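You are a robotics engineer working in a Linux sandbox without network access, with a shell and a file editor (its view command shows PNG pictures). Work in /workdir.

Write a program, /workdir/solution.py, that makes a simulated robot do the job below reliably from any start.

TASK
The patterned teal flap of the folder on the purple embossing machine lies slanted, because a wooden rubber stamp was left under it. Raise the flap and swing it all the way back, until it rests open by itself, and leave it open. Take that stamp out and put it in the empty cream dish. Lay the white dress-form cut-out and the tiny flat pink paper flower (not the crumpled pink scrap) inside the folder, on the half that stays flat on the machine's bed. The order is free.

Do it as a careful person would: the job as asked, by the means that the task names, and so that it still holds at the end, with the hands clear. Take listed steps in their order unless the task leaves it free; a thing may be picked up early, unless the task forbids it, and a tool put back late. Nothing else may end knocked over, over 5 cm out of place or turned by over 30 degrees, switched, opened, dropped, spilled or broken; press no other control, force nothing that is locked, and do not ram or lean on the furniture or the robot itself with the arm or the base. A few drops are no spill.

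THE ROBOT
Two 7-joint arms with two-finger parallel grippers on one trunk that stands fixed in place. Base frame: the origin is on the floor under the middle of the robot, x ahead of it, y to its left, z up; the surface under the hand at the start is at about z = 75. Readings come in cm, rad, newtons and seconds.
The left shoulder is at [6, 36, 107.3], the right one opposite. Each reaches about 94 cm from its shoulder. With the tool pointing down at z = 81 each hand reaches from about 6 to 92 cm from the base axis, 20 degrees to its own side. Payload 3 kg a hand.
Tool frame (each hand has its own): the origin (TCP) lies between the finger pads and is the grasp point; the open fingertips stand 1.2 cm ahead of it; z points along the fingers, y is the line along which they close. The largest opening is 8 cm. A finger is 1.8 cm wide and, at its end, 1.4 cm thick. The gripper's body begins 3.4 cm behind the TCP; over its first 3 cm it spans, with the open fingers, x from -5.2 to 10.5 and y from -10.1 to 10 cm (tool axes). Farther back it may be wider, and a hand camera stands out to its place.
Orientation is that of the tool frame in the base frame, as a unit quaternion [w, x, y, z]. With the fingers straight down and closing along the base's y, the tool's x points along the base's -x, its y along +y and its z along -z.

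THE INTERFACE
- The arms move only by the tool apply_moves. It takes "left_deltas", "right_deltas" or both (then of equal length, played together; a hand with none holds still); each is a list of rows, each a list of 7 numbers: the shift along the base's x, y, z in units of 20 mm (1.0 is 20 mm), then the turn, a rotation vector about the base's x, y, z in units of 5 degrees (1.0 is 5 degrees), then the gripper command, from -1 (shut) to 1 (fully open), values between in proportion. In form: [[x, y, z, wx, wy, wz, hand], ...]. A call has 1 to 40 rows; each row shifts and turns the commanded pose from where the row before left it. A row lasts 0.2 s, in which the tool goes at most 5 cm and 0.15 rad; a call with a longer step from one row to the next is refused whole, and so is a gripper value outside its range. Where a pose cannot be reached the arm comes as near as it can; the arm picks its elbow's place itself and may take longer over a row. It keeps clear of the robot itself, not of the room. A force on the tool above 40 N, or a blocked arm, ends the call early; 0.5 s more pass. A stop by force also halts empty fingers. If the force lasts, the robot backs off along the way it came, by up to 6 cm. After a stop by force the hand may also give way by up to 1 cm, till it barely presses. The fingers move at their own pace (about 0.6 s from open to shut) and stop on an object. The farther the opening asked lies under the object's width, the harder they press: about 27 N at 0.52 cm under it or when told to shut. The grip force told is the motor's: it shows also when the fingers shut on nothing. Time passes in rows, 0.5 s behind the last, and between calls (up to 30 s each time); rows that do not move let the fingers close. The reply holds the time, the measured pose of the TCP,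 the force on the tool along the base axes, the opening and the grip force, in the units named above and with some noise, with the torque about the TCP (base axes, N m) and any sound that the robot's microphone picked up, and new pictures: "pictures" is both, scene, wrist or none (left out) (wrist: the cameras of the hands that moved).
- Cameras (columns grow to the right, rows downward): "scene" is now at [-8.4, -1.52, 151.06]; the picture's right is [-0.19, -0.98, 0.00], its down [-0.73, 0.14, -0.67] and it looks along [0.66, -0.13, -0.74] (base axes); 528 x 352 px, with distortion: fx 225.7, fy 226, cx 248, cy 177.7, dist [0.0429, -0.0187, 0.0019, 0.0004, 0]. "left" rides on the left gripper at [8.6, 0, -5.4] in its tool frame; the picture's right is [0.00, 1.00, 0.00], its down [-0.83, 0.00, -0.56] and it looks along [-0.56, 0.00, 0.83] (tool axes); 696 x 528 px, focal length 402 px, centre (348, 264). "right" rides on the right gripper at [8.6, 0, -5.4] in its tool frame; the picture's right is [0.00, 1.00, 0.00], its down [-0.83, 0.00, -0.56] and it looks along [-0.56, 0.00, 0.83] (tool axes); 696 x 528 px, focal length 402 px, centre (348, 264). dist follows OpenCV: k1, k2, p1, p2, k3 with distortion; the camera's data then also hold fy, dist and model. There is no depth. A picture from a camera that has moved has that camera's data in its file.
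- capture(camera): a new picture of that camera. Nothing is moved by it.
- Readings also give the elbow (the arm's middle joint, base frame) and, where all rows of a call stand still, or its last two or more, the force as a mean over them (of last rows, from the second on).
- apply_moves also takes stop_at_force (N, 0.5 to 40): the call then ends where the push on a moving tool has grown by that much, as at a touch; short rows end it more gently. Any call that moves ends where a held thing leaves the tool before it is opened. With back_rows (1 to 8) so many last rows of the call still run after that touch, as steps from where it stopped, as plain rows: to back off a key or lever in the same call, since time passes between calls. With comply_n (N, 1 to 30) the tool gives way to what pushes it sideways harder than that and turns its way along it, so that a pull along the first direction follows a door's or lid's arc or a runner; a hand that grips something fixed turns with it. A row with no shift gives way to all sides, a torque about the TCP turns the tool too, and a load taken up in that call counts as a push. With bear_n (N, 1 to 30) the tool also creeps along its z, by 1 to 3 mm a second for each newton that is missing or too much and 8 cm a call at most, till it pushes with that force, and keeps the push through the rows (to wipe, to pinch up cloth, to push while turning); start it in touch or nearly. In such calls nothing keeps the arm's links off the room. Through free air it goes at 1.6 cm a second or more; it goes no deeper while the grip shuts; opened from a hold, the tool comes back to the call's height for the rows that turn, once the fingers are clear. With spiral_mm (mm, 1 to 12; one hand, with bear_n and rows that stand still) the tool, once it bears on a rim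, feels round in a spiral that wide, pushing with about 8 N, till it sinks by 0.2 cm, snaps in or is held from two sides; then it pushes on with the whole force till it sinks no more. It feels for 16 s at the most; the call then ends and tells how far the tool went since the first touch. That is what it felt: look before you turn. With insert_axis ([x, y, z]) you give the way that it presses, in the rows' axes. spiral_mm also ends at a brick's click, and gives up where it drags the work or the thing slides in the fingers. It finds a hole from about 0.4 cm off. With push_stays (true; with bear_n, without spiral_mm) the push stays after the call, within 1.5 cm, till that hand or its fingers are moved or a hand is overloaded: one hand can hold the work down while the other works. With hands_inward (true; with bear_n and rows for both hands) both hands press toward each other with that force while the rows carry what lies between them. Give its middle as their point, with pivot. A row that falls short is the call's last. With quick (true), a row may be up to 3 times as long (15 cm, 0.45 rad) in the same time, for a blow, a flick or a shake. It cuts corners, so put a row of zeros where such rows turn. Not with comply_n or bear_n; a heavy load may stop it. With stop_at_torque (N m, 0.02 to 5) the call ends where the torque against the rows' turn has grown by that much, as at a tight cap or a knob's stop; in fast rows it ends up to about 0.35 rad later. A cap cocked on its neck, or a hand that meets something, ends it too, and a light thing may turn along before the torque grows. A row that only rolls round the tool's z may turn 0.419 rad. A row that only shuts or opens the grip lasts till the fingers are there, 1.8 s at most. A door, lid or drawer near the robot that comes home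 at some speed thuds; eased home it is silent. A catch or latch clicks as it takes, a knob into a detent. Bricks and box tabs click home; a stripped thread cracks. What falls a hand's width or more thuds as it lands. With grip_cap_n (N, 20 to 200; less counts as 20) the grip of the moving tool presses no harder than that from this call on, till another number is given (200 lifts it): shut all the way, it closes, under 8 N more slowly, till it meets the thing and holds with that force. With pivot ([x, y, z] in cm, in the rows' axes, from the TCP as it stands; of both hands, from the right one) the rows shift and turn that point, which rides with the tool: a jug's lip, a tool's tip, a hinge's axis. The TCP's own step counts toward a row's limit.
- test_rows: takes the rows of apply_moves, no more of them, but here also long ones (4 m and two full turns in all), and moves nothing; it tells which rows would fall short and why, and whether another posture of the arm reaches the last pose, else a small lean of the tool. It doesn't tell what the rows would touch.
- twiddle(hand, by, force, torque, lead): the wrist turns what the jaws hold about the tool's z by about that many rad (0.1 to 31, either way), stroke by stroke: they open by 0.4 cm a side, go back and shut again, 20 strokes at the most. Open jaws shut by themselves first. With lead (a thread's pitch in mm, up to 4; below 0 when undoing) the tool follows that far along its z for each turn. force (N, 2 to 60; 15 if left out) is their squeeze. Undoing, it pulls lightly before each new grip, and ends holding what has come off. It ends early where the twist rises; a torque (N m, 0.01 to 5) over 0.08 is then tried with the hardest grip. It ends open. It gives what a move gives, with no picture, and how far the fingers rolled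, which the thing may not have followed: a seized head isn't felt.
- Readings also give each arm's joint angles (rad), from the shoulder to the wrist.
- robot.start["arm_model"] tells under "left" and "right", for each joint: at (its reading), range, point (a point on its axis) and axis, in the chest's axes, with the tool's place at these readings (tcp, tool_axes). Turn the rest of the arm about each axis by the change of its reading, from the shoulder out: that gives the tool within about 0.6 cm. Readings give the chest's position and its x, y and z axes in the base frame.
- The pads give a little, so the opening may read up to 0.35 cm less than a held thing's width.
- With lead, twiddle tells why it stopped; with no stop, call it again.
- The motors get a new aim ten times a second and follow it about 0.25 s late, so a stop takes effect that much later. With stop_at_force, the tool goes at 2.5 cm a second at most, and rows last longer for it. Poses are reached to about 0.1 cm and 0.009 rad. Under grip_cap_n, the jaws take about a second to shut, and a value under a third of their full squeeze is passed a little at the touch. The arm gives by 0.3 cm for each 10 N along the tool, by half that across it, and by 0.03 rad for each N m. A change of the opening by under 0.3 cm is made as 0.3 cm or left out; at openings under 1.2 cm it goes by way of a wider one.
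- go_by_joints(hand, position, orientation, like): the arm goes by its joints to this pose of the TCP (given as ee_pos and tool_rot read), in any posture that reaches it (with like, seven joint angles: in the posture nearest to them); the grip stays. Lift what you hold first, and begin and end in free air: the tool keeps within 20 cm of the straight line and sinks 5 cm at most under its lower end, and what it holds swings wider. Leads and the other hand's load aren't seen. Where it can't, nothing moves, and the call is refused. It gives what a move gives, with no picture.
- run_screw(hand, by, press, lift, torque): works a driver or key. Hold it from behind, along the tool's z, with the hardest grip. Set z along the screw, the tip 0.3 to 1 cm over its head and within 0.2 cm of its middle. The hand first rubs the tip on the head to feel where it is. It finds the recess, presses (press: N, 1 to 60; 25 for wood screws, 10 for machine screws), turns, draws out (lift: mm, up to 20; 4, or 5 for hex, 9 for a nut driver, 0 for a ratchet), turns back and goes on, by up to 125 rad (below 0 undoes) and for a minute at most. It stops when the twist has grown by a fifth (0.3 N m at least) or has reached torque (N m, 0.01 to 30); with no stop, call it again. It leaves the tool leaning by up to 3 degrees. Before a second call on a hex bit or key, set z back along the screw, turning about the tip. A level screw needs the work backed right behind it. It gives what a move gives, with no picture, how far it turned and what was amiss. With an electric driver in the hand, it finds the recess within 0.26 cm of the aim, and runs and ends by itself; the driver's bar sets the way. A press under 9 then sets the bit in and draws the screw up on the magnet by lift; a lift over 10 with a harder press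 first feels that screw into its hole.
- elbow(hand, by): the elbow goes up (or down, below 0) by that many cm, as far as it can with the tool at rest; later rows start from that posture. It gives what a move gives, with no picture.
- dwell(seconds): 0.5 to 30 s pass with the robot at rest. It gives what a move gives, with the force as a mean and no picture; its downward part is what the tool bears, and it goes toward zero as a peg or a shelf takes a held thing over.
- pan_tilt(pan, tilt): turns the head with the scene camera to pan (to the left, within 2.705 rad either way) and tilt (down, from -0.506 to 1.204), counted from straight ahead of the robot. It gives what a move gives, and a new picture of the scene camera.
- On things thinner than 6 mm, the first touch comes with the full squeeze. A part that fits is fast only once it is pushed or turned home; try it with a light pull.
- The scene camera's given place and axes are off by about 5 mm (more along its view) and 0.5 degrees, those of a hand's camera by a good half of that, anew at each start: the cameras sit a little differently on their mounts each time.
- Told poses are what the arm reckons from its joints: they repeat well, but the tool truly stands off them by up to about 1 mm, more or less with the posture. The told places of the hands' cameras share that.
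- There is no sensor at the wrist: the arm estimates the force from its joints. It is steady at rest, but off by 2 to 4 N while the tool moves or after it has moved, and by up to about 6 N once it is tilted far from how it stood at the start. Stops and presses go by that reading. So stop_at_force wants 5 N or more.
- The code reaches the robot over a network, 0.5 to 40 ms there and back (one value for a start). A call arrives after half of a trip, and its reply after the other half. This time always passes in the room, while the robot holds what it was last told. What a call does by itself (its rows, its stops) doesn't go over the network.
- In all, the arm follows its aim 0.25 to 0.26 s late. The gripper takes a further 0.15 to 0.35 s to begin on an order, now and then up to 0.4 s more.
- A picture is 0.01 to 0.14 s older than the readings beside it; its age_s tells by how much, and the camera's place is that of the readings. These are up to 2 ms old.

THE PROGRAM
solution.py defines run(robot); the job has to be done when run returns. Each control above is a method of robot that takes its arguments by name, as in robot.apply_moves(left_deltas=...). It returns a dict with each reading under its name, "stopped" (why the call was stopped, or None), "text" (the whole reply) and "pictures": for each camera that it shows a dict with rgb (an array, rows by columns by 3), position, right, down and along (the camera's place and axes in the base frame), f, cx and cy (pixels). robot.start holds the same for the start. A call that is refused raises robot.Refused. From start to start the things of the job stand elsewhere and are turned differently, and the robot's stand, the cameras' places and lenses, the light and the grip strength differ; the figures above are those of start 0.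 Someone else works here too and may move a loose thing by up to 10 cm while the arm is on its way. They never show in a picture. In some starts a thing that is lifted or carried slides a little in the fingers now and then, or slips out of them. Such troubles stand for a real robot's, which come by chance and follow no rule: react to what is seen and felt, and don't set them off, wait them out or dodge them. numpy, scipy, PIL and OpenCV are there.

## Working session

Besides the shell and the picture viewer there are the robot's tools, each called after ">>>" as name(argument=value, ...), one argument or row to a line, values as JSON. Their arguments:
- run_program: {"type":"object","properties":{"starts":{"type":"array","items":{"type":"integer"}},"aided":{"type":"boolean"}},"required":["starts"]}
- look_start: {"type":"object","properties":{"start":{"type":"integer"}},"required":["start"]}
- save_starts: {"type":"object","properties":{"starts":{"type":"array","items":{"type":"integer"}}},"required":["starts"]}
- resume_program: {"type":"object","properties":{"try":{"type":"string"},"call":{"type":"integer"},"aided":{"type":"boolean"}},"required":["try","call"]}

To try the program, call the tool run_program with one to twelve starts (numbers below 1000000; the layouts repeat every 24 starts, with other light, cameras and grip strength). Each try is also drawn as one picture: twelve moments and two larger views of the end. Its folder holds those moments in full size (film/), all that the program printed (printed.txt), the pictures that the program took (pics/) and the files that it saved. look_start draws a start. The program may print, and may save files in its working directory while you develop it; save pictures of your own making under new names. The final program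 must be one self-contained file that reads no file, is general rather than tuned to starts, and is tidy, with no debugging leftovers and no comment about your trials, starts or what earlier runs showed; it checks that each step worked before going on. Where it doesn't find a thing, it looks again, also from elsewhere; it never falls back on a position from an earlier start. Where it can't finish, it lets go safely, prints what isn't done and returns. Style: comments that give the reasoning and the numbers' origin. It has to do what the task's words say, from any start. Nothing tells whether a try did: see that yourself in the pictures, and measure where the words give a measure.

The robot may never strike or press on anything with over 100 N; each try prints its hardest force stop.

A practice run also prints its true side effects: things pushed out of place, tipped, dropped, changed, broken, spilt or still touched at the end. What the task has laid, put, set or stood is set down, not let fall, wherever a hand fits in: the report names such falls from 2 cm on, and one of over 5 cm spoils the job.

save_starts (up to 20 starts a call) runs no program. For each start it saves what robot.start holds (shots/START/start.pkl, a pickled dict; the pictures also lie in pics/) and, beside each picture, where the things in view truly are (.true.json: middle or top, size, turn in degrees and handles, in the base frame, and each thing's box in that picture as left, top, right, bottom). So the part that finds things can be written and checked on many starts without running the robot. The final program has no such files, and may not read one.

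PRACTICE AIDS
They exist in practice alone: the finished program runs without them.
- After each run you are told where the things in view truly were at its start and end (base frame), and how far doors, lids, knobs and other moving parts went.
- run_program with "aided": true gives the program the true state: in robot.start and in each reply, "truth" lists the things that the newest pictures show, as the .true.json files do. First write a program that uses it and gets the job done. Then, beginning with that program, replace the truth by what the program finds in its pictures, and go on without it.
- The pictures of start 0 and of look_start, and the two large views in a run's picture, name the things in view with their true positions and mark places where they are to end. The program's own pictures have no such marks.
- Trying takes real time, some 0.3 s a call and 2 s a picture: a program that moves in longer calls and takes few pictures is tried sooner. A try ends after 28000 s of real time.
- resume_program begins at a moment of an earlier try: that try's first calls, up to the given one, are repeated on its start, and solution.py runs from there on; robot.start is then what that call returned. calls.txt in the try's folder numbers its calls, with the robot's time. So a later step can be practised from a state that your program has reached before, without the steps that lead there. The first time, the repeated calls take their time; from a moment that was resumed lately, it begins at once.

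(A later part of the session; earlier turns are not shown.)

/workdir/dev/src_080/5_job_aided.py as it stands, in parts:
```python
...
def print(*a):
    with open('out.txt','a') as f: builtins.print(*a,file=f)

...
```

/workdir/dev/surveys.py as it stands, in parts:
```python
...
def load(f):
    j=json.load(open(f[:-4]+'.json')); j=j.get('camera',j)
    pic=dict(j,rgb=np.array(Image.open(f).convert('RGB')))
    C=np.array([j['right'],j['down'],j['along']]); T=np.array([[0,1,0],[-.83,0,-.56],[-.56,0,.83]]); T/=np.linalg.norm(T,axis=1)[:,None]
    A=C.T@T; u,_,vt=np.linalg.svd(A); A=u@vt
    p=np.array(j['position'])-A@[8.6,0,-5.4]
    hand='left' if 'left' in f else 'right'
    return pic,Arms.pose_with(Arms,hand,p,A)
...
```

>>> run_program(
  starts=[195,196,197,198,199,200,201,202,203,204,205,206],
)

```text
start 195: the program ran to its end; ended at 263 s after 106 calls; force stops 0; side effects: none; picture: runs/084_start195/film.png
truly, at the start (base frame, cm): embossing folder lid middle [86.1, -12.2, 81.4], turned to 20.5 degrees (shut 0.0, open 150.0); rubber stamp middle [85.9, -15.5, 80.2], turned -90.0 degrees; dish top [78.1, 3.6, 75.7], turned -176.0 degrees; chipboard dress form middle [61.8, -15.0, 75.2], turned -90.0 degrees; embossing folder top [85.9, -12.5, 78.9], turned -90.0 degrees; paper flower middle [61.0, -7.0, 75.3], turned -90.0 degrees; punch lever middle [71.8, -32.5, 80.6], turned to -0.0 degrees (shut 0.0, open 20.0); circle punch middle [68.5, -34.5, 77.5], turned -90.0 degrees; card strip middle [65.5, -23.5, 75.0], turned -86.0 degrees; bead tub middle [63.0, 4.0, 77.8], turned -90.0 degrees; card kit pack middle [71.2, -47.9, 75.6], turned -109.0 degrees; paper pad middle [66.4, -50.4, 75.2], turned -109.0 degrees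; crumpled paper scrap middle [85.4, -28.8, 76.0]; cream rosette middle [78.6, -47.7, 76.7]; embosser bed middle [86.1, -12.5, 78.5], slid to -0.0 (shut 0.0, open 22.8); blush rosette middle [82.2, -51.0, 78.6]
truly, at the end (base frame, cm): embossing folder lid middle [86.1, -0.1, 82.4], turned to 150.0 degrees (shut 0.0, open 150.0); rubber stamp middle [78.2, 3.6, 77.4], turned -121.0 degrees; dish top [78.1, 3.6, 75.7], turned -176.0 degrees; chipboard dress form middle [84.1, -15.4, 79.0], turned -90.0 degrees; embossing folder top [85.9, -12.5, 78.9], turned -90.0 degrees; paper flower middle [81.9, -10.3, 79.1], turned -39.0 degrees; punch lever middle [71.8, -32.5, 80.6], turned to -0.0 degrees (shut 0.0, open 20.0); card strip middle [65.5, -23.5, 75.0], turned -86.0 degrees; punch ram middle [71.5, -32.5, 78.6], slid to -0.0 (shut 0.0, open 1.6); circle punch middle [68.5, -34.5, 77.5], turned -90.0 degrees; card blank middle [45.0, -55.0, 75.0], turned -90.0 degrees; paper pad middle [66.4, -50.4, 75.2], turned -109.0 degrees; bead tub middle [63.0, 4.0, 77.8], turned -90.0 degrees; card kit pack middle [71.2, -47.9, 75.6], turned -109.0 degrees
truly, parts that move: embossing folder lid turns from 0 (shut) to 150 (open) degrees: 20.5 at the start, 20.5 to 150 on the way, 150 at the end; punch lever turns from 0 (shut) to 20 (open) degrees: -0 at the start, -0 to -0 on the way, -0 at the end; embosser bed slides from 0 (shut) to 228 (open) mm: -0 at the start, -0 to -0 on the way, 0 at the end; embosser crank turns from 0 (shut) to 360 (open) degrees: -0 at the start, -0 to -0 on the way, 0 at the end; embosser roller turns from 0 (shut) to 360 (open) degrees: -0 at the start, -0 to -0 on the way, 0 at the end; punch ram slides from 0 (shut) to 16 (open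) mm: -0 at the start, -0 to -0 on the way, -0 at the end
Done: the flap lies open, the stamp is in the dish, the form and the flower are in the folder.

start 196: the program ran to its end; ended at 292 s after 110 calls; force stops 0; side effects: none; picture: runs/084_start196/film.png
truly, at the start (base frame, cm): embossing folder lid middle [81.1, 2.8, 81.4], turned to 20.5 degrees (shut 0.0, open 150.0); rubber stamp middle [80.9, -0.5, 80.2], turned -90.0 degrees; dish top [71.0, 19.7, 75.7], turned -161.0 degrees; chipboard dress form middle [56.8, 0.0, 75.2], turned -90.0 degrees; embossing folder top [80.9, 2.5, 78.9], turned -90.0 degrees; paper flower middle [56.0, 8.0, 75.3], turned -90.0 degrees; bead tub middle [58.0, 19.0, 77.8], turned -90.0 degrees; punch lever middle [66.8, -17.5, 80.6], turned to -0.0 degrees (shut 0.0, open 20.0); card strip middle [60.5, -8.5, 75.0], turned -86.0 degrees; circle punch middle [63.5, -19.5, 77.5], turned -90.0 degrees; bead dish middle [71.0, 19.7, 76.6], turned -161.0 degrees; paper pad middle [61.4, -35.4, 75.2], turned -109.0 degrees; card kit pack middle [66.2, -32.9, 75.6], turned -109.0 degrees; card blank middle [40.0, -40.0, 75.0], turned -90.0 degrees; cream rosette middle [73.6, -32.7, 76.7]; crumpled paper scrap middle [80.4, -13.8, 76.0]
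truly, at the end (base frame, cm): embossing folder lid middle [81.1, 14.9, 82.4], turned to 150.0 degrees (shut 0.0, open 150.0); rubber stamp middle [71.0, 19.5, 77.4], turned -123.0 degrees; dish top [71.0, 19.7, 75.7], turned -161.0 degrees; chipboard dress form middle [79.0, -0.3, 79.0], turned -89.0 degrees; embossing folder top [80.9, 2.5, 78.9], turned -90.0 degrees; paper flower middle [77.1, 4.8, 79.1], turned -76.0 degrees; card blank middle [40.0, -40.0, 75.0], turned -90.0 degrees; bead tub middle [58.0, 19.0, 77.8], turned -90.0 degrees; paper pad middle [61.4, -35.4, 75.2], turned -109.0 degrees; punch lever middle [66.8, -17.5, 80.6], turned to -0.0 degrees (shut 0.0, open 20.0); card kit pack middle [66.2, -32.9, 75.6], turned -109.0 degrees; punch ram middle [66.5, -17.5, 78.6], slid to -0.0 (shut 0.0, open 1.6); circle punch middle [63.5, -19.5, 77.5], turned -90.0 degrees; bead dish middle [71.0, 19.7, 76.6], turned -161.0 degrees; card strip middle [60.5, -8.5, 75.0], turned -86.0 degrees; cream rosette middle [73.6, -32.7, 76.7]
truly, parts that move: embossing folder lid turns from 0 (shut) to 150 (open) degrees: 20.5 at the start, 20.5 to 150 on the way, 150 at the end; punch lever turns from 0 (shut) to 20 (open) degrees: -0 at the start, -0 to -0 on the way, -0 at the end; embosser bed slides from 0 (shut) to 228 (open) mm: -0 at the start, -0 to -0 on the way, 0 at the end; punch ram slides from 0 (shut) to 16 (open) mm: -0 at the start, -0 to -0 on the way, -0 at the end; embosser crank turns from 0 (shut) to 360 (open) degrees: -0 at the start, -0 to -0 on the way, 0 at the end; embosser roller turns from 0 (shut) to 360 (open) degrees: -0 at the start, -0 to -0 on the way, 0 at the end
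Done: the flap lies open, the stamp is in the dish, the form and the flower are in the folder.

start 197: the program ran to its end; ended at 274 s after 106 calls; force stops 0; side effects: none; picture: runs/084_start197/film.png
truly, at the start (base frame, cm): embossing folder lid middle [81.1, -7.2, 81.4], turned to 20.5 degrees (shut 0.0, open 150.0); rubber stamp middle [80.9, -10.5, 80.2], turned -90.0 degrees; dish top [66.6, 8.8, 75.7], turned -178.0 degrees; chipboard dress form middle [56.8, -10.0, 75.2], turned -90.0 degrees; embossing folder top [80.9, -7.5, 78.9], turned -90.0 degrees; paper flower middle [56.0, -2.0, 75.3], turned -90.0 degrees; punch lever middle [66.8, -27.5, 80.6], turned to -0.0 degrees (shut 0.0, open 20.0); bead tub middle [58.0, 9.0, 77.8], turned -90.0 degrees; card strip middle [60.5, -18.5, 75.0], turned -86.0 degrees; circle punch middle [63.5, -29.5, 77.5], turned -90.0 degrees; bead dish middle [66.6, 8.8, 76.6], turned -178.0 degrees
truly, at the end (base frame, cm): embossing folder lid middle [81.1, 4.9, 82.4], turned to 150.0 degrees (shut 0.0, open 150.0); rubber stamp middle [66.6, 8.7, 77.4], turned -91.0 degrees; dish top [66.6, 8.8, 75.7], turned -177.0 degrees; chipboard dress form middle [79.1, -10.4, 79.0], turned -90.0 degrees; embossing folder top [80.9, -7.5, 78.9], turned -90.0 degrees; paper flower middle [76.9, -5.4, 79.1], turned -59.0 degrees; punch lever middle [66.8, -27.5, 80.6], turned to -0.0 degrees (shut 0.0, open 20.0); circle punch middle [63.5, -29.5, 77.5], turned -90.0 degrees; card strip middle [60.5, -18.5, 75.0], turned -86.0 degrees; card blank middle [40.0, -50.0, 75.0], turned -90.0 degrees; bead tub middle [58.0, 9.0, 77.8], turned -90.0 degrees; paper pad middle [61.4, -45.4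, 75.2], turned -110.0 degrees; card kit pack middle [66.2, -42.9, 75.6], turned -110.0 degrees; bead dish middle [66.6, 8.8, 76.6], turned -177.0 degrees; cream rosette middle [73.6, -42.7, 76.7]; powder jar lid middle [77.8, -47.0, 77.6], turned -90.0 degrees
truly, parts that move: embossing folder lid turns from 0 (shut) to 150 (open) degrees: 20.5 at the start, 20.5 to 150 on the way, 150 at the end; punch lever turns from 0 (shut) to 20 (open) degrees: -0 at the start, -0 to -0 on the way, -0 at the end; embosser bed slides from 0 (shut) to 228 (open) mm: -0 at the start, -0 to -0 on the way, 0 at the end; embosser crank turns from 0 (shut) to 360 (open) degrees: -0 at the start, -0 to 0.1 on the way, 0.1 at the end; punch ram slides from 0 (shut) to 16 (open) mm: -0 at the start, -0 to -0 on the way, -0 at the end; embosser roller turns from 0 (shut) to 360 (open) degrees: -0 at the start, -0 to 0.1 on the way, 0.1 at the end
Done: the flap lies open, the stamp is in the dish, the form and the flower are in the folder.

start 198: the program ran to its end; ended at 349 s after 130 calls; force stops 0; side effects: none; picture: runs/084_start198/film.png
truly, at the start (base frame, cm): embossing folder lid middle [76.1, 2.8, 81.4], turned to 20.5 degrees (shut 0.0, open 150.0); rubber stamp middle [75.9, -0.5, 80.2], turned -90.0 degrees; dish top [68.5, 20.2, 75.7], turned 69.0 degrees; chipboard dress form middle [51.8, 0.0, 75.2], turned -90.0 degrees; embossing folder top [75.9, 2.5, 78.9], turned -90.0 degrees; paper flower middle [51.0, 8.0, 75.3], turned -90.0 degrees; punch lever middle [61.8, -17.5, 80.6], turned to -0.0 degrees (shut 0.0, open 20.0); bead tub middle [53.0, 19.0, 77.8], turned -90.0 degrees; embosser crank middle [88.5, -10.2,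 87.7], turned to -0.0 degrees (shut 0.0, open 360.0); bead dish middle [68.5, 20.2, 76.6], turned 69.0 degrees; circle punch middle [58.5, -19.5, 77.5], turned -90.0 degrees; crumpled paper scrap middle [75.4, -13.8, 76.0]; rinse glass middle [85.0, -18.0, 79.3], turned -90.0 degrees; cream rosette middle [68.6, -32.7, 76.7]; blush rosette middle [72.2, -36.0, 78.6]; pearl paint cap middle [78.2, -40.8, 83.2], turned 10.0 degrees
truly, at the end (base frame, cm): embossing folder lid middle [76.1, 14.9, 82.4], turned to 150.0 degrees (shut 0.0, open 150.0); rubber stamp middle [68.4, 20.0, 77.4], turned -119.0 degrees; dish top [68.5, 20.2, 75.7], turned 70.0 degrees; chipboard dress form middle [73.4, -0.3, 79.0], turned -91.0 degrees; embossing folder top [75.9, 2.5, 78.9], turned -90.0 degrees; paper flower middle [71.9, 4.7, 79.1], turned -37.0 degrees; bead tub middle [53.0, 19.0, 77.8], turned -90.0 degrees; punch lever middle [61.8, -17.5, 80.6], turned to -0.0 degrees (shut 0.0, open 20.0); paper pad middle [56.4, -35.4, 75.2], turned -110.0 degrees; punch ram middle [61.5, -17.5, 78.6], slid to -0.0 (shut 0.0, open 1.6); card kit pack middle [61.2, -32.9, 75.6], turned -110.0 degrees; card blank middle [35.0, -40.0, 75.0], turned -90.0 degrees; circle punch middle [58.5, -19.5, 77.5], turned -90.0 degrees; cream rosette middle [68.6, -32.7, 76.7]; blush rosette middle [72.2, -36.0, 78.6]; bead dish middle [68.5, 20.2, 76.6], turned 70.0 degrees
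truly, parts that move: embossing folder lid turns from 0 (shut) to 150 (open) degrees: 20.5 at the start, 20.5 to 150 on the way, 150 at the end; punch lever turns from 0 (shut) to 20 (open) degrees: -0 at the start, -0 to -0 on the way, -0 at the end; embosser crank turns from 0 (shut) to 360 (open) degrees: -0 at the start, -0 to -0 on the way, 0 at the end; embosser bed slides from 0 (shut) to 228 (open) mm: -0 at the start, -0 to -0 on the way, 0 at the end; punch ram slides from 0 (shut) to 16 (open) mm: -0 at the start, -0 to -0 on the way, -0 at the end; embosser roller turns from 0 (shut) to 360 (open) degrees: -0 at the start, -0 to -0 on the way, 0 at the end
Done: the flap lies open, the stamp is in the dish, the form and the flower are in the folder.

start 199: the program ran to its end; ended at 325 s after 123 calls; force stops 0; side effects: none; picture: runs/084_start199/film.png
truly, at the start (base frame, cm): embossing folder lid middle [81.1, -12.2, 81.4], turned to 20.5 degrees (shut 0.0, open 150.0); rubber stamp middle [80.9, -15.5, 80.2], turned -90.0 degrees; dish top [75.3, 3.6, 75.7], turned 93.0 degrees; chipboard dress form middle [56.8, -15.0, 75.2], turned -90.0 degrees; embossing folder top [80.9, -12.5, 78.9], turned -90.0 degrees; paper flower middle [56.0, -7.0, 75.3], turned -90.0 degrees; punch lever middle [66.8, -32.5, 80.6], turned to -0.0 degrees (shut 0.0, open 20.0); card strip middle [60.5, -23.5, 75.0], turned -86.0 degrees; circle punch middle [63.5, -34.5, 77.5], turned -90.0 degrees; bead tub middle [58.0, 4.0, 77.8], turned -90.0 degrees; card kit pack middle [66.2, -47.9, 75.6], turned -110.0 degrees; paper pad middle [61.4, -50.4, 75.2], turned -110.0 degrees; embosser bed middle [81.1, -12.5, 78.5], slid to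 -0.0 (shut 0.0, open 22.8); crumpled paper scrap middle [80.4, -28.8, 76.0]; bead dish middle [75.3, 3.6, 76.6], turned 93.0 degrees
truly, at the end (base frame, cm): embossing folder lid middle [81.1, -0.1, 82.4], turned to 150.0 degrees (shut 0.0, open 150.0); rubber stamp middle [75.2, 3.4, 77.4], turned -121.0 degrees; dish top [75.3, 3.6, 75.7], turned 93.0 degrees; chipboard dress form middle [79.0, -15.4, 79.0], turned -90.0 degrees; embossing folder top [80.9, -12.5, 78.9], turned -90.0 degrees; paper flower middle [76.8, -10.3, 79.1], turned -59.0 degrees; punch lever middle [66.8, -32.5, 80.6], turned to -0.0 degrees (shut 0.0, open 20.0); card strip middle [60.5, -23.5, 75.0], turned -86.0 degrees; circle punch middle [63.5, -34.5, 77.5], turned -90.0 degrees; paper pad middle [61.4, -50.4, 75.2], turned -110.0 degrees; card blank middle [40.0, -55.0, 75.0], turned -90.0 degrees; card kit pack middle [66.2, -47.9, 75.6], turned -110.0 degrees; bead tub middle [58.0, 4.0, 77.8], turned -90.0 degrees; cream rosette middle [73.6, -47.7, 76.7]; crumpled paper scrap middle [80.4, -28.8, 76.0]
truly, parts that move: embossing folder lid turns from 0 (shut) to 150 (open) degrees: 20.5 at the start, 20.5 to 150 on the way, 150 at the end; punch lever turns from 0 (shut) to 20 (open) degrees: -0 at the start, -0 to -0 on the way, -0 at the end; embosser bed slides from 0 (shut) to 228 (open) mm: -0 at the start, -0 to -0 on the way, 0 at the end; embosser crank turns from 0 (shut) to 360 (open) degrees: -0 at the start, -0 to -0 on the way, 0 at the end; embosser roller turns from 0 (shut) to 360 (open) degrees: -0 at the start, -0 to -0 on the way, 0 at the end; punch ram slides from 0 (shut) to 16 (open) mm: -0 at the start, -0 to -0 on the way, -0 at the end
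Done: the flap lies open, the stamp is in the dish, the form and the flower are in the folder.

start 200: the program ran to its end; ended at 259 s after 106 calls; force stops 0; side effects: none; picture: runs/084_start200/film.png
truly, at the start (base frame, cm): embossing folder lid middle [81.1, 7.8, 81.4], turned to 20.5 degrees (shut 0.0, open 150.0); rubber stamp middle [80.9, 4.5, 80.2], turned -90.0 degrees; dish top [65.3, 13.8, 75.7], turned 173.0 degrees; chipboard dress form middle [56.8, 5.0, 75.2], turned -90.0 degrees; embossing folder top [80.9, 7.5, 78.9], turned -90.0 degrees; paper flower middle [56.0, 13.0, 75.3], turned -90.0 degrees; bead tub middle [58.0, 24.0, 77.8], turned -90.0 degrees; punch lever middle [66.8, -12.5, 80.6], turned to -0.0 degrees (shut 0.0, open 20.0); bead dish middle [65.3, 13.8, 76.6], turned 173.0 degrees; circle punch middle [63.5, -14.5, 77.5], turned -90.0 degrees; card strip middle [60.5, -3.5, 75.0], turned -86.0 degrees; paper pad middle [61.4, -30.4, 75.2], turned -109.0 degrees; card kit pack middle [66.2, -27.9, 75.6], turned -109.0 degrees
truly, at the end (base frame, cm): embossing folder lid middle [81.1, 19.9, 82.4], turned to 150.0 degrees (shut 0.0, open 150.0); rubber stamp middle [65.4, 13.6, 77.4], turned -88.0 degrees; dish top [65.3, 13.8, 75.7], turned 173.0 degrees; chipboard dress form middle [79.0, 4.7, 79.0], turned -90.0 degrees; embossing folder top [80.9, 7.5, 78.9], turned -90.0 degrees; paper flower middle [77.0, 9.7, 79.1], turned -75.0 degrees; bead tub middle [58.0, 24.0, 77.8], turned -90.0 degrees; card blank middle [40.0, -35.0, 75.0], turned -90.0 degrees; paper pad middle [61.4, -30.4, 75.2], turned -109.0 degrees; card kit pack middle [66.2, -27.9, 75.6], turned -109.0 degrees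; punch lever middle [66.8, -12.5, 80.6], turned to -0.0 degrees (shut 0.0, open 20.0); punch ram middle [66.5, -12.5, 78.6], slid to -0.0 (shut 0.0, open 1.6); bead dish middle [65.3, 13.8, 76.6], turned 173.0 degrees; circle punch middle [63.5, -14.5, 77.5], turned -90.0 degrees; cream rosette middle [73.6, -27.7, 76.7]; blush rosette middle [77.2, -31.0, 78.6]
truly, parts that move: embossing folder lid turns from 0 (shut) to 150 (open) degrees: 20.5 at the start, 20.5 to 150 on the way, 150 at the end; punch lever turns from 0 (shut) to 20 (open) degrees: -0 at the start, -0 to -0 on the way, -0 at the end; embosser bed slides from 0 (shut) to 228 (open) mm: -0 at the start, -0 to -0 on the way, 0 at the end; punch ram slides from 0 (shut) to 16 (open) mm: -0 at the start, -0 to -0 on the way, -0 at the end; embosser crank turns from 0 (shut) to 360 (open) degrees: -0 at the start, -0 to -0 on the way, 0 at the end; embosser roller turns from 0 (shut) to 360 (open) degrees: -0 at the start, -0 to -0 on the way, 0 at the end
Done: the flap lies open, the stamp is in the dish, the form and the flower are in the folder.

start 201: the program ran to its end; ended at 277 s after 107 calls; force stops 0; side effects: none; picture: runs/084_start201/film.png
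truly, at the start (base frame, cm): embossing folder lid middle [81.1, -2.2, 81.4], turned to 20.5 degrees (shut 0.0, open 150.0); rubber stamp middle [80.9, -5.5, 80.2], turned -90.0 degrees; dish top [70.2, 15.0, 75.7], turned 6.0 degrees; chipboard dress form middle [56.8, -5.0, 75.2], turned -90.0 degrees; embossing folder top [80.9, -2.5, 78.9], turned -90.0 degrees; paper flower middle [56.0, 3.0, 75.3], turned -90.0 degrees; punch lever middle [66.8, -22.5, 80.6], turned to -0.0 degrees (shut 0.0, open 20.0); bead tub middle [58.0, 14.0, 77.8], turned -90.0 degrees; bead dish middle [70.2, 15.0, 76.6], turned 6.0 degrees; circle punch middle [63.5, -24.5, 77.5], turned -90.0 degrees; card strip middle [60.5, -13.5, 75.0], turned -86.0 degrees; paper pad middle [61.4, -40.4, 75.2], turned -110.0 degrees; card kit pack middle [66.2, -37.9, 75.6], turned -110.0 degrees; card blank middle [40.0, -45.0, 75.0], turned -90.0 degrees; cream rosette middle [73.6, -37.7, 76.7]
truly, at the end (base frame, cm): embossing folder lid middle [81.1, 9.9, 82.4], turned to 150.0 degrees (shut 0.0, open 150.0); rubber stamp middle [70.0, 14.9, 77.4], turned -117.0 degrees; dish top [70.2, 15.0, 75.7], turned 7.0 degrees; chipboard dress form middle [79.1, -5.4, 79.0], turned -90.0 degrees; embossing folder top [80.9, -2.5, 78.9], turned -90.0 degrees; paper flower middle [77.1, -0.2, 79.1], turned -60.0 degrees; punch lever middle [66.8, -22.5, 80.6], turned to -0.0 degrees (shut 0.0, open 20.0); card blank middle [40.0, -45.0, 75.0], turned -90.0 degrees; bead tub middle [58.0, 14.0, 77.8], turned -90.0 degrees; punch ram middle [66.5, -22.5, 78.6], slid to -0.0 (shut 0.0, open 1.6); paper pad middle [61.4, -40.4, 75.2], turned -110.0 degrees; circle punch middle [63.5, -24.5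, 77.5], turned -90.0 degrees; card kit pack middle [66.2, -37.9, 75.6], turned -110.0 degrees; card strip middle [60.5, -13.5, 75.0], turned -86.0 degrees; cream rosette middle [73.6, -37.7, 76.7]; bead dish middle [70.2, 15.0, 76.6], turned 7.0 degrees
truly, parts that move: embossing folder lid turns from 0 (shut) to 150 (open) degrees: 20.5 at the start, 20.5 to 150 on the way, 150 at the end; punch lever turns from 0 (shut) to 20 (open) degrees: -0 at the start, -0 to -0 on the way, -0 at the end; embosser bed slides from 0 (shut) to 228 (open) mm: -0 at the start, -0 to -0 on the way, 0 at the end; embosser crank turns from 0 (shut) to 360 (open) degrees: -0 at the start, -0 to -0 on the way, 0 at the end; punch ram slides from 0 (shut) to 16 (open) mm: -0 at the start, -0 to -0 on the way, -0 at the end; embosser roller turns from 0 (shut) to 360 (open) degrees: -0 at the start, -0 to -0 on the way, 0 at the end
Done: the flap lies open, the stamp is in the dish, the form and the flower are in the folder.

start 202: the program ran to its end; ended at 297 s after 108 calls; force stops 0; side effects: none; picture: runs/084_start202/film.png
truly, at the start (base frame, cm): embossing folder lid middle [76.1, 2.8, 81.4], turned to 20.5 degrees (shut 0.0, open 150.0); rubber stamp middle [75.9, -0.5, 80.2], turned -90.0 degrees; dish top [68.3, 19.9, 75.7], turned 82.0 degrees; chipboard dress form middle [51.8, 0.0, 75.2], turned -90.0 degrees; embossing folder top [75.9, 2.5, 78.9], turned -90.0 degrees; paper flower middle [51.0, 8.0, 75.3], turned -90.0 degrees; punch lever middle [61.8, -17.5, 80.6], turned to -0.0 degrees (shut 0.0, open 20.0); circle punch middle [58.5, -19.5, 77.5], turned -90.0 degrees; card strip middle [55.5, -8.5, 75.0], turned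 -86.0 degrees; bead tub middle [53.0, 19.0, 77.8], turned -90.0 degrees; crumpled paper scrap middle [75.4, -13.8, 76.0]; bead dish middle [68.3, 19.9, 76.6], turned 82.0 degrees; card kit pack middle [61.2, -32.9, 75.6], turned -110.0 degrees; embosser bed middle [76.1, 2.5, 78.5], slid to -0.0 (shut 0.0, open 22.8); embosser crank middle [88.5, -10.2, 87.7], turned to -0.0 degrees (shut 0.0, open 360.0); paper pad middle [56.4, -35.4, 75.2], turned -110.0 degrees
truly, at the end (base frame, cm): embossing folder lid middle [76.1, 14.9, 82.4], turned to 150.0 degrees (shut 0.0, open 150.0); rubber stamp middle [68.4, 19.8, 77.5], turned 119.0 degrees; dish top [68.3, 19.9, 75.7], turned 82.0 degrees; chipboard dress form middle [74.0, -0.4, 79.0], turned -91.0 degrees; embossing folder top [75.9, 2.5, 78.9], turned -90.0 degrees; paper flower middle [71.9, 4.6, 79.1], turned -76.0 degrees; bead tub middle [53.0, 19.0, 77.8], turned -90.0 degrees; punch lever middle [61.8, -17.5, 80.6], turned to -0.0 degrees (shut 0.0, open 20.0); paper pad middle [56.4, -35.4, 75.2], turned -110.0 degrees; punch ram middle [61.5, -17.5, 78.6], slid to -0.0 (shut 0.0, open 1.6); card kit pack middle [61.2, -32.9, 75.6], turned -110.0 degrees; card blank middle [35.0, -40.0, 75.0], turned -90.0 degrees; circle punch middle [58.5, -19.5, 77.5], turned -90.0 degrees; cream rosette middle [68.6, -32.7, 76.7]; bead dish middle [68.3, 19.9, 76.6], turned 82.0 degrees; blush rosette middle [72.2, -36.0, 78.6]
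truly, parts that move: embossing folder lid turns from 0 (shut) to 150 (open) degrees: 20.5 at the start, 18.4 to 150 on the way, 150 at the end; punch lever turns from 0 (shut) to 20 (open) degrees: -0 at the start, -0 to -0 on the way, -0 at the end; embosser bed slides from 0 (shut) to 228 (open) mm: -0 at the start, -0 to -0 on the way, 0 at the end; embosser crank turns from 0 (shut) to 360 (open) degrees: -0 at the start, -0 to 0.1 on the way, 0.1 at the end; punch ram slides from 0 (shut) to 16 (open) mm: -0 at the start, -0 to -0 on the way, -0 at the end; embosser roller turns from 0 (shut) to 360 (open) degrees: -0 at the start, -0 to -0 on the way, 0 at the end
Done: the flap lies open, the stamp is in the dish, the form and the flower are in the folder.

start 203: the program ran to its end; ended at 276 s after 106 calls; force stops 0; side effects: none; picture: runs/084_start203/film.png
truly, at the start (base frame, cm): embossing folder lid middle [81.1, -2.2, 81.4], turned to 20.5 degrees (shut 0.0, open 150.0); rubber stamp middle [80.9, -5.5, 80.2], turned -90.0 degrees; dish top [69.7, 15.5, 75.7], turned 123.0 degrees; chipboard dress form middle [56.8, -5.0, 75.2], turned -90.0 degrees; embossing folder top [80.9, -2.5, 78.9], turned -90.0 degrees; paper flower middle [56.0, 3.0, 75.3], turned -90.0 degrees; punch lever middle [66.8, -22.5, 80.6], turned to -0.0 degrees (shut 0.0, open 20.0); bead tub middle [58.0, 14.0, 77.8], turned -90.0 degrees; circle punch middle [63.5, -24.5, 77.5], turned -90.0 degrees; bead dish middle [69.7, 15.5, 76.6], turned 123.0 degrees; card strip middle [60.5, -13.5, 75.0], turned -86.0 degrees; card kit pack middle [66.2, -37.9, 75.6], turned -109.0 degrees; paper pad middle [61.4, -40.4, 75.2], turned -109.0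 degrees; cream rosette middle [73.6, -37.7, 76.7]; blush rosette middle [77.2, -41.0, 78.6]
truly, at the end (base frame, cm): embossing folder lid middle [81.1, 9.9, 82.4], turned to 150.0 degrees (shut 0.0, open 150.0); rubber stamp middle [69.6, 15.3, 77.4], turned -109.0 degrees; dish top [69.7, 15.5, 75.7], turned 123.0 degrees; chipboard dress form middle [79.1, -5.4, 79.0], turned -90.0 degrees; embossing folder top [80.9, -2.5, 78.9], turned -90.0 degrees; paper flower middle [77.1, -0.2, 79.1], turned -59.0 degrees; punch lever middle [66.8, -22.5, 80.6], turned to -0.0 degrees (shut 0.0, open 20.0); card blank middle [40.0, -45.0, 75.0], turned -90.0 degrees; bead tub middle [58.0, 14.0, 77.8], turned -90.0 degrees; punch ram middle [66.5, -22.5, 78.6], slid to -0.0 (shut 0.0, open 1.6); paper pad middle [61.4, -40.4, 75.2], turned -109.0 degrees; circle punch middle [63.5, -24.5, 77.5], turned -90.0 degrees; card kit pack middle [66.2, -37.9, 75.6], turned -109.0 degrees; card strip middle [60.5, -13.5, 75.0], turned -86.0 degrees; bead dish middle [69.7, 15.5, 76.6], turned 123.0 degrees; cream rosette middle [73.6, -37.7, 76.7]
truly, parts that move: embossing folder lid turns from 0 (shut) to 150 (open) degrees: 20.5 at the start, 20.5 to 150 on the way, 150 at the end; punch lever turns from 0 (shut) to 20 (open) degrees: -0 at the start, -0 to -0 on the way, -0 at the end; embosser bed slides from 0 (shut) to 228 (open) mm: -0 at the start, -0 to -0 on the way, 0 at the end; embosser crank turns from 0 (shut) to 360 (open) degrees: -0 at the start, -0 to -0 on the way, 0 at the end; punch ram slides from 0 (shut) to 16 (open) mm: -0 at the start, -0 to -0 on the way, -0 at the end; embosser roller turns from 0 (shut) to 360 (open) degrees: -0 at the start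, -0 to -0 on the way, 0 at the end
Done: the flap lies open, the stamp is in the dish, the form and the flower are in the folder.

start 204: the program ran to its end; ended at 276 s after 106 calls; force stops 0; side effects: none; picture: runs/084_start204/film.png
truly, at the start (base frame, cm): embossing folder lid middle [76.1, -2.2, 81.4], turned to 20.5 degrees (shut 0.0, open 150.0); rubber stamp middle [75.9, -5.5, 80.2], turned -90.0 degrees; dish top [66.3, 15.1, 75.7], turned -125.0 degrees; chipboard dress form middle [51.8, -5.0, 75.2], turned -90.0 degrees; embossing folder top [75.9, -2.5, 78.9], turned -90.0 degrees; paper flower middle [51.0, 3.0, 75.3], turned -90.0 degrees; bead tub middle [53.0, 14.0, 77.8], turned -90.0 degrees; bead dish middle [66.3, 15.1, 76.6], turned -125.0 degrees; punch lever middle [61.8, -22.5, 80.6], turned to -0.0 degrees (shut 0.0, open 20.0); embosser bed middle [76.1, -2.5, 78.5], slid to -0.0 (shut 0.0, open 22.8); circle punch middle [58.5, -24.5, 77.5], turned -90.0 degrees; card strip middle [55.5, -13.5, 75.0], turned -86.0 degrees; embosser roller middle [88.5, -2.5, 80.9], turned to -0.0 degrees (shut 0.0, open 360.0)
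truly, at the end (base frame, cm): embossing folder lid middle [76.1, 9.9, 82.4], turned to 150.0 degrees (shut 0.0, open 150.0); rubber stamp middle [66.2, 14.9, 77.4], turned -121.0 degrees; dish top [66.3, 15.1, 75.7], turned -125.0 degrees; chipboard dress form middle [74.1, -5.4, 79.0], turned -91.0 degrees; embossing folder top [75.9, -2.5, 78.9], turned -90.0 degrees; paper flower middle [72.1, -0.2, 79.1], turned -59.0 degrees; punch lever middle [61.8, -22.5, 80.6], turned to -0.0 degrees (shut 0.0, open 20.0); punch ram middle [61.5, -22.5, 78.6], slid to -0.0 (shut 0.0, open 1.6); bead tub middle [53.0, 14.0, 77.8], turned -90.0 degrees; circle punch middle [58.5, -24.5, 77.5], turned -90.0 degrees; paper pad middle [56.4, -40.4, 75.2], turned -110.0 degrees; card kit pack middle [61.2, -37.9, 75.6], turned -110.0 degrees; card blank middle [35.0, -45.0, 75.0], turned -90.0 degrees; card strip middle [55.5, -13.5, 75.0], turned -86.0 degrees; cream rosette middle [68.6, -37.7, 76.7]; bead dish middle [66.3, 15.1, 76.6], turned -125.0 degrees
truly, parts that move: embossing folder lid turns from 0 (shut) to 150 (open) degrees: 20.5 at the start, 20.5 to 150 on the way, 150 at the end; punch lever turns from 0 (shut) to 20 (open) degrees: -0 at the start, -0 to -0 on the way, -0 at the end; embosser bed slides from 0 (shut) to 228 (open) mm: -0 at the start, -0 to -0 on the way, 0 at the end; embosser roller turns from 0 (shut) to 360 (open) degrees: -0 at the start, -0 to -0 on the way, 0 at the end; embosser crank turns from 0 (shut) to 360 (open) degrees: -0 at the start, -0 to -0 on the way, 0 at the end; punch ram slides from 0 (shut) to 16 (open) mm: -0 at the start, -0 to -0 on the way, -0 at the end
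Done: the flap lies open, the stamp is in the dish, the form and the flower are in the folder.

start 205: the program ran to its end; ended at 283 s after 106 calls; force stops 0; side effects: none; picture: runs/084_start205/film.png
truly, at the start (base frame, cm): embossing folder lid middle [76.1, -7.2, 81.4], turned to 20.5 degrees (shut 0.0, open 150.0); rubber stamp middle [75.9, -10.5, 80.2], turned -90.0 degrees; dish top [65.2, 10.0, 75.7], turned -82.0 degrees; chipboard dress form middle [51.8, -10.0, 75.2], turned -90.0 degrees; embossing folder top [75.9, -7.5, 78.9], turned -90.0 degrees; paper flower middle [51.0, -2.0, 75.3], turned -90.0 degrees; punch lever middle [61.8, -27.5, 80.6], turned to -0.0 degrees (shut 0.0, open 20.0); bead tub middle [53.0, 9.0, 77.8], turned -90.0 degrees; circle punch middle [58.5, -29.5, 77.5], turned -90.0 degrees; card strip middle [55.5, -18.5, 75.0], turned -86.0 degrees; bead dish middle [65.2, 10.0, 76.6], turned -82.0 degrees; card kit pack middle [61.2, -42.9, 75.6], turned -109.0 degrees; paper pad middle [56.4, -45.4, 75.2], turned -109.0 degrees; cream rosette middle [68.6, -42.7, 76.7]; crumpled paper scrap middle [75.4, -23.8, 76.0]; blush rosette middle [72.2, -46.0, 78.6]
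truly, at the end (base frame, cm): embossing folder lid middle [76.1, 4.9, 82.4], turned to 150.0 degrees (shut 0.0, open 150.0); rubber stamp middle [65.2, 9.9, 77.4], turned -107.0 degrees; dish top [65.2, 10.0, 75.7], turned -82.0 degrees; chipboard dress form middle [74.0, -10.3, 79.0], turned -90.0 degrees; embossing folder top [75.9, -7.5, 78.9], turned -90.0 degrees; paper flower middle [71.8, -5.3, 79.1], turned -76.0 degrees; punch lever middle [61.8, -27.5, 80.6], turned to -0.0 degrees (shut 0.0, open 20.0); circle punch middle [58.5, -29.5, 77.5], turned -90.0 degrees; card strip middle [55.5, -18.5, 75.0], turned -86.0 degrees; paper pad middle [56.4, -45.4, 75.2], turned -109.0 degrees; bead tub middle [53.0, 9.0, 77.8], turned -90.0 degrees; card kit pack middle [61.2, -42.9, 75.6], turned -109.0 degrees; card blank middle [35.0, -50.0, 75.0], turned -90.0 degrees; cream rosette middle [68.6, -42.7, 76.7]; bead dish middle [65.2, 10.0, 76.6], turned -82.0 degrees; blush rosette middle [72.2, -46.0, 78.6]
truly, parts that move: embossing folder lid turns from 0 (shut) to 150 (open) degrees: 20.5 at the start, 20.5 to 150 on the way, 150 at the end; punch lever turns from 0 (shut) to 20 (open) degrees: -0 at the start, -0 to -0 on the way, -0 at the end; embosser bed slides from 0 (shut) to 228 (open) mm: -0 at the start, -0 to -0 on the way, 0 at the end; embosser crank turns from 0 (shut) to 360 (open) degrees: -0 at the start, -0 to -0 on the way, 0 at the end; punch ram slides from 0 (shut) to 16 (open) mm: -0 at the start, -0 to -0 on the way, -0 at the end; embosser roller turns from 0 (shut) to 360 (open) degrees: -0 at the start, -0 to -0 on the way, 0 at the end
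Done: the flap lies open, the stamp is in the dish, the form and the flower are in the folder.

start 206: the program ran to its end; ended at 274 s after 106 calls; force stops 0; side effects: none; picture: runs/084_start206/film.png
truly, at the start (base frame, cm): embossing folder lid middle [81.1, -2.2, 81.4], turned to 20.5 degrees (shut 0.0, open 150.0); rubber stamp middle [80.9, -5.5, 80.2], turned -90.0 degrees; dish top [70.6, 14.9, 75.7], turned 25.0 degrees; chipboard dress form middle [56.8, -5.0, 75.2], turned -90.0 degrees; embossing folder top [80.9, -2.5, 78.9], turned -90.0 degrees; paper flower middle [56.0, 3.0, 75.3], turned -90.0 degrees; bead tub middle [58.0, 14.0, 77.8], turned -90.0 degrees; bead dish middle [70.6, 14.9, 76.6], turned 25.0 degrees; punch lever middle [66.8, -22.5, 80.6], turned to -0.0 degrees (shut 0.0, open 20.0); circle punch middle [63.5, -24.5, 77.5], turned -90.0 degrees; card strip middle [60.5, -13.5, 75.0], turned -86.0 degrees; paper pad middle [61.4, -40.4, 75.2], turned -110.0 degrees; card kit pack middle [66.2, -37.9, 75.6], turned -110.0 degrees; card blank middle [40.0, -45.0, 75.0], turned -90.0 degrees; cream rosette middle [73.6, -37.7, 76.7]
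truly, at the end (base frame, cm): embossing folder lid middle [81.1, 9.9, 82.4], turned to 150.0 degrees (shut 0.0, open 150.0); rubber stamp middle [70.5, 14.8, 77.4], turned -104.0 degrees; dish top [70.6, 14.9, 75.7], turned 25.0 degrees; chipboard dress form middle [78.7, -5.3, 79.0], turned -91.0 degrees; embossing folder top [80.9, -2.5, 78.9], turned -90.0 degrees; paper flower middle [76.7, -0.2, 79.1], turned -58.0 degrees; punch lever middle [66.8, -22.5, 80.6], turned to -0.0 degrees (shut 0.0, open 20.0); card blank middle [40.0, -45.0, 75.0], turned -90.0 degrees; bead tub middle [58.0, 14.0, 77.8], turned -90.0 degrees; punch ram middle [66.5, -22.5, 78.6], slid to -0.0 (shut 0.0, open 1.6); paper pad middle [61.4, -40.4, 75.2], turned -110.0 degrees; circle punch middle [63.5, -24.5, 77.5], turned -90.0 degrees; card kit pack middle [66.2, -37.9, 75.6], turned -110.0 degrees; card strip middle [60.5, -13.5, 75.0], turned -86.0 degrees; cream rosette middle [73.6, -37.7, 76.7]; bead dish middle [70.6, 14.9, 76.6], turned 25.0 degrees
truly, parts that move: embossing folder lid turns from 0 (shut) to 150 (open) degrees: 20.5 at the start, 20.5 to 150 on the way, 150 at the end; punch lever turns from 0 (shut) to 20 (open) degrees: -0 at the start, -0 to -0 on the way, -0 at the end; embosser bed slides from 0 (shut) to 228 (open) mm: -0 at the start, -0 to -0 on the way, 0 at the end; embosser crank turns from 0 (shut) to 360 (open) degrees: -0 at the start, -0 to 0.1 on the way, 0.1 at the end; embosser roller turns from 0 (shut) to 360 (open) degrees: -0 at the start, -0 to 0.1 on the way, 0.1 at the end; punch ram slides from 0 (shut) to 16 (open) mm: -0 at the start, -0 to -0 on the way, -0 at the end
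Done: the flap lies open, the stamp is in the dish, the form and the flower are in the folder.
```

```bash
cd /workdir; for s in 198 199 202; do awk '{printf "%s", ($4=="capture")?"C":"."}' runs/084_start$s/calls.txt; echo " $s"; done; python3 - <<'EOF'
import cv2,numpy as np,glob,os
rows=[]
for run in ('084_start198','084_start199','080_start183'):
    fs=sorted(f for f in glob.glob(f'/workdir/runs/{run}/pics/*.png') if 'scene' not in f and not os.path.basename(f).startswith('000'))
    # the second picture of each survey
    import json
    keep=[f for f in fs if abs(json.load(open(f[:-4]+'.json'))['position'][2]-108)<1.5]
    keep=keep[1::2]
    ims=[]
    for f in keep[:8]:
        im=cv2.resize(cv2.imread(f)[40:500,100:620],(260,230),interpolation=cv2.INTER_AREA); cv2.putText(im,run[-3:]+' '+os.path.basename(f)[:3],(4,16),0,0.55,(0,255,255),2); ims.append(im)
    while len(ims)<8: ims.append(np.zeros_like(ims[0]))
    rows+= [np.hstack(ims[:4]),np.hstack(ims[4:])]
cv2.imwrite('/workdir/dev/a.png',np.vstack(rows))
EOF
```

```text
..C.C.C..............C.C.C.C........C......C.C.C...........C.C.C...C............C.C.C..C..............C.C.C...C.............C.C.C. 198
..C.C.C.............C.C.C.C..........C.C.C.C........C......C.C.C............C.C.C.C..............C.C.C.C.............C.C.C. 199
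..C.C.C..............C.C.C.C........C......C.C.C...........C.C.C...C..............C.C.C.C.............C.C.C. 202
```

View /workdir/dev/a.png

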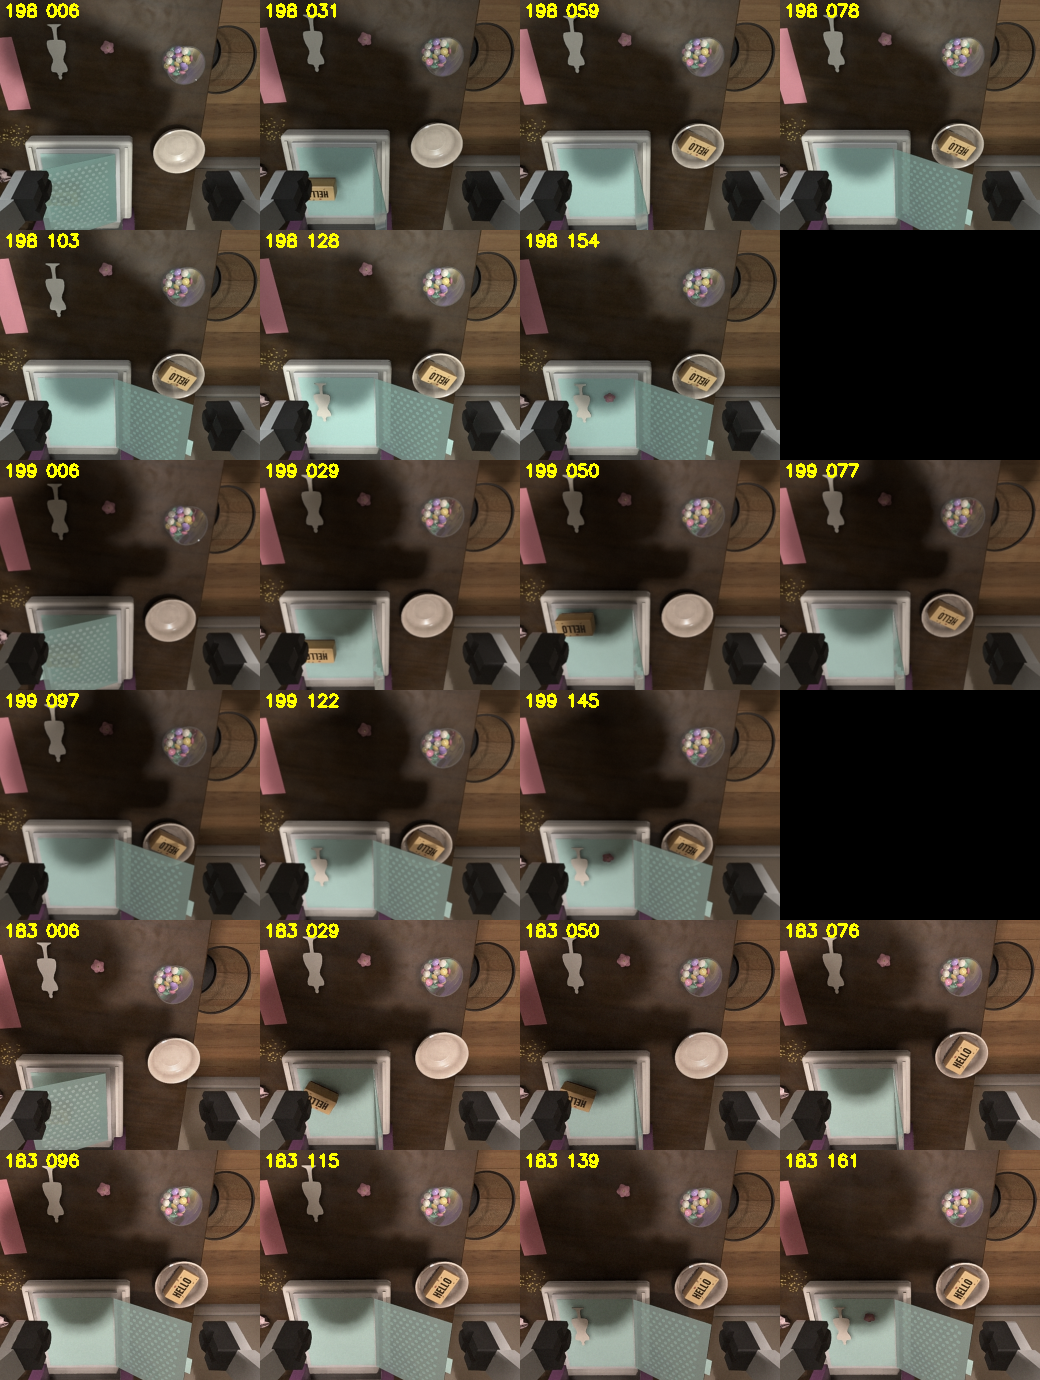

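View /workdir/runs/084_start206/film.png

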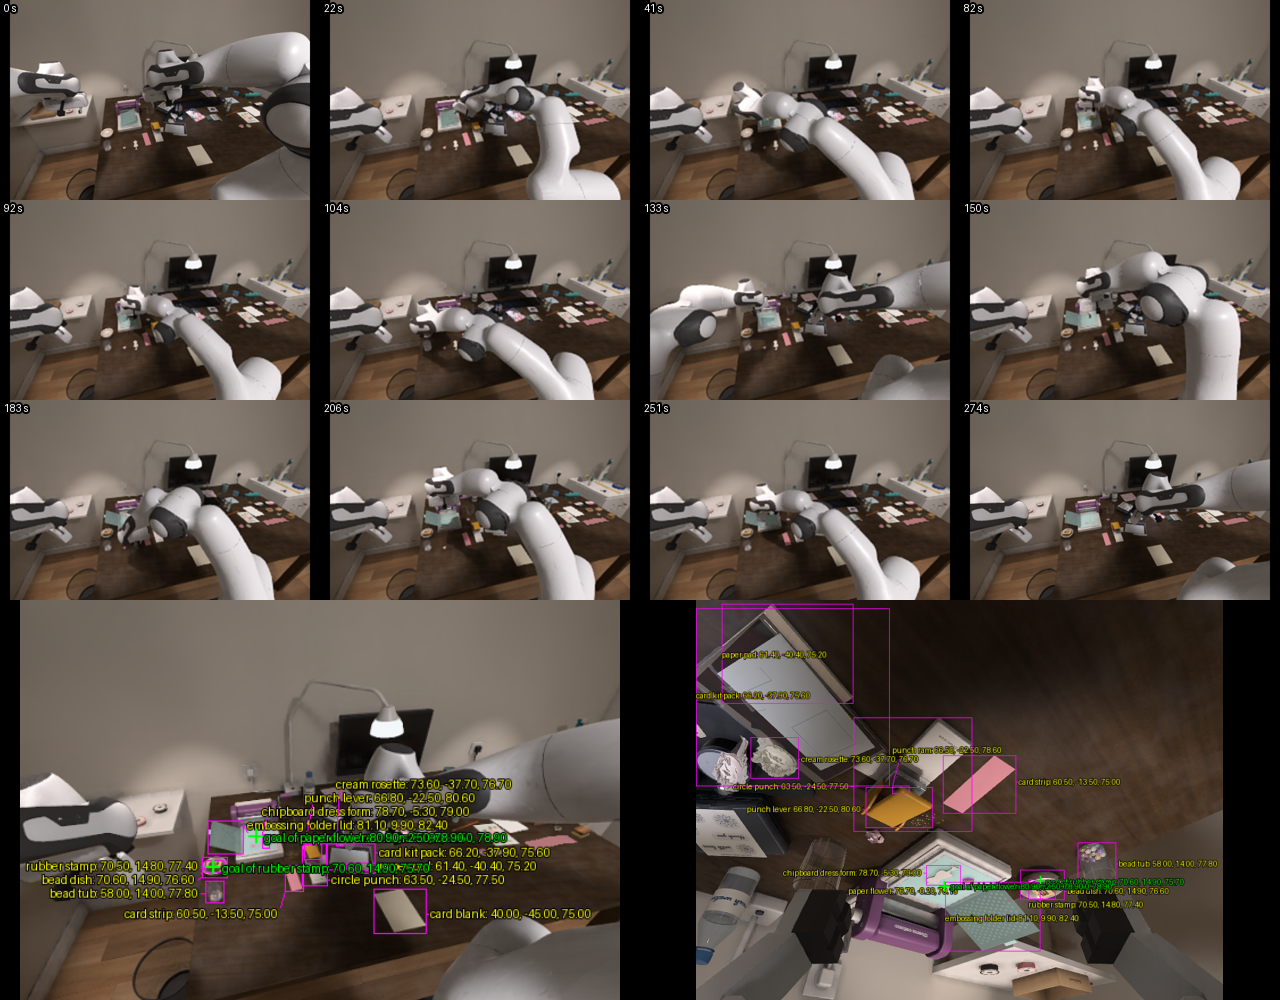

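```bash
cd /workdir && cmp solution.py dev/plain_080.py && echo identical && python3 -c "import ast;ast.parse(open('solution.py').read());print('parses')" && wc -l solution.py && grep -nE "truth|open\(|pickle|imwrite|\.save\(" solution.py
```

```text
identical
parses
1496 solution.py
```

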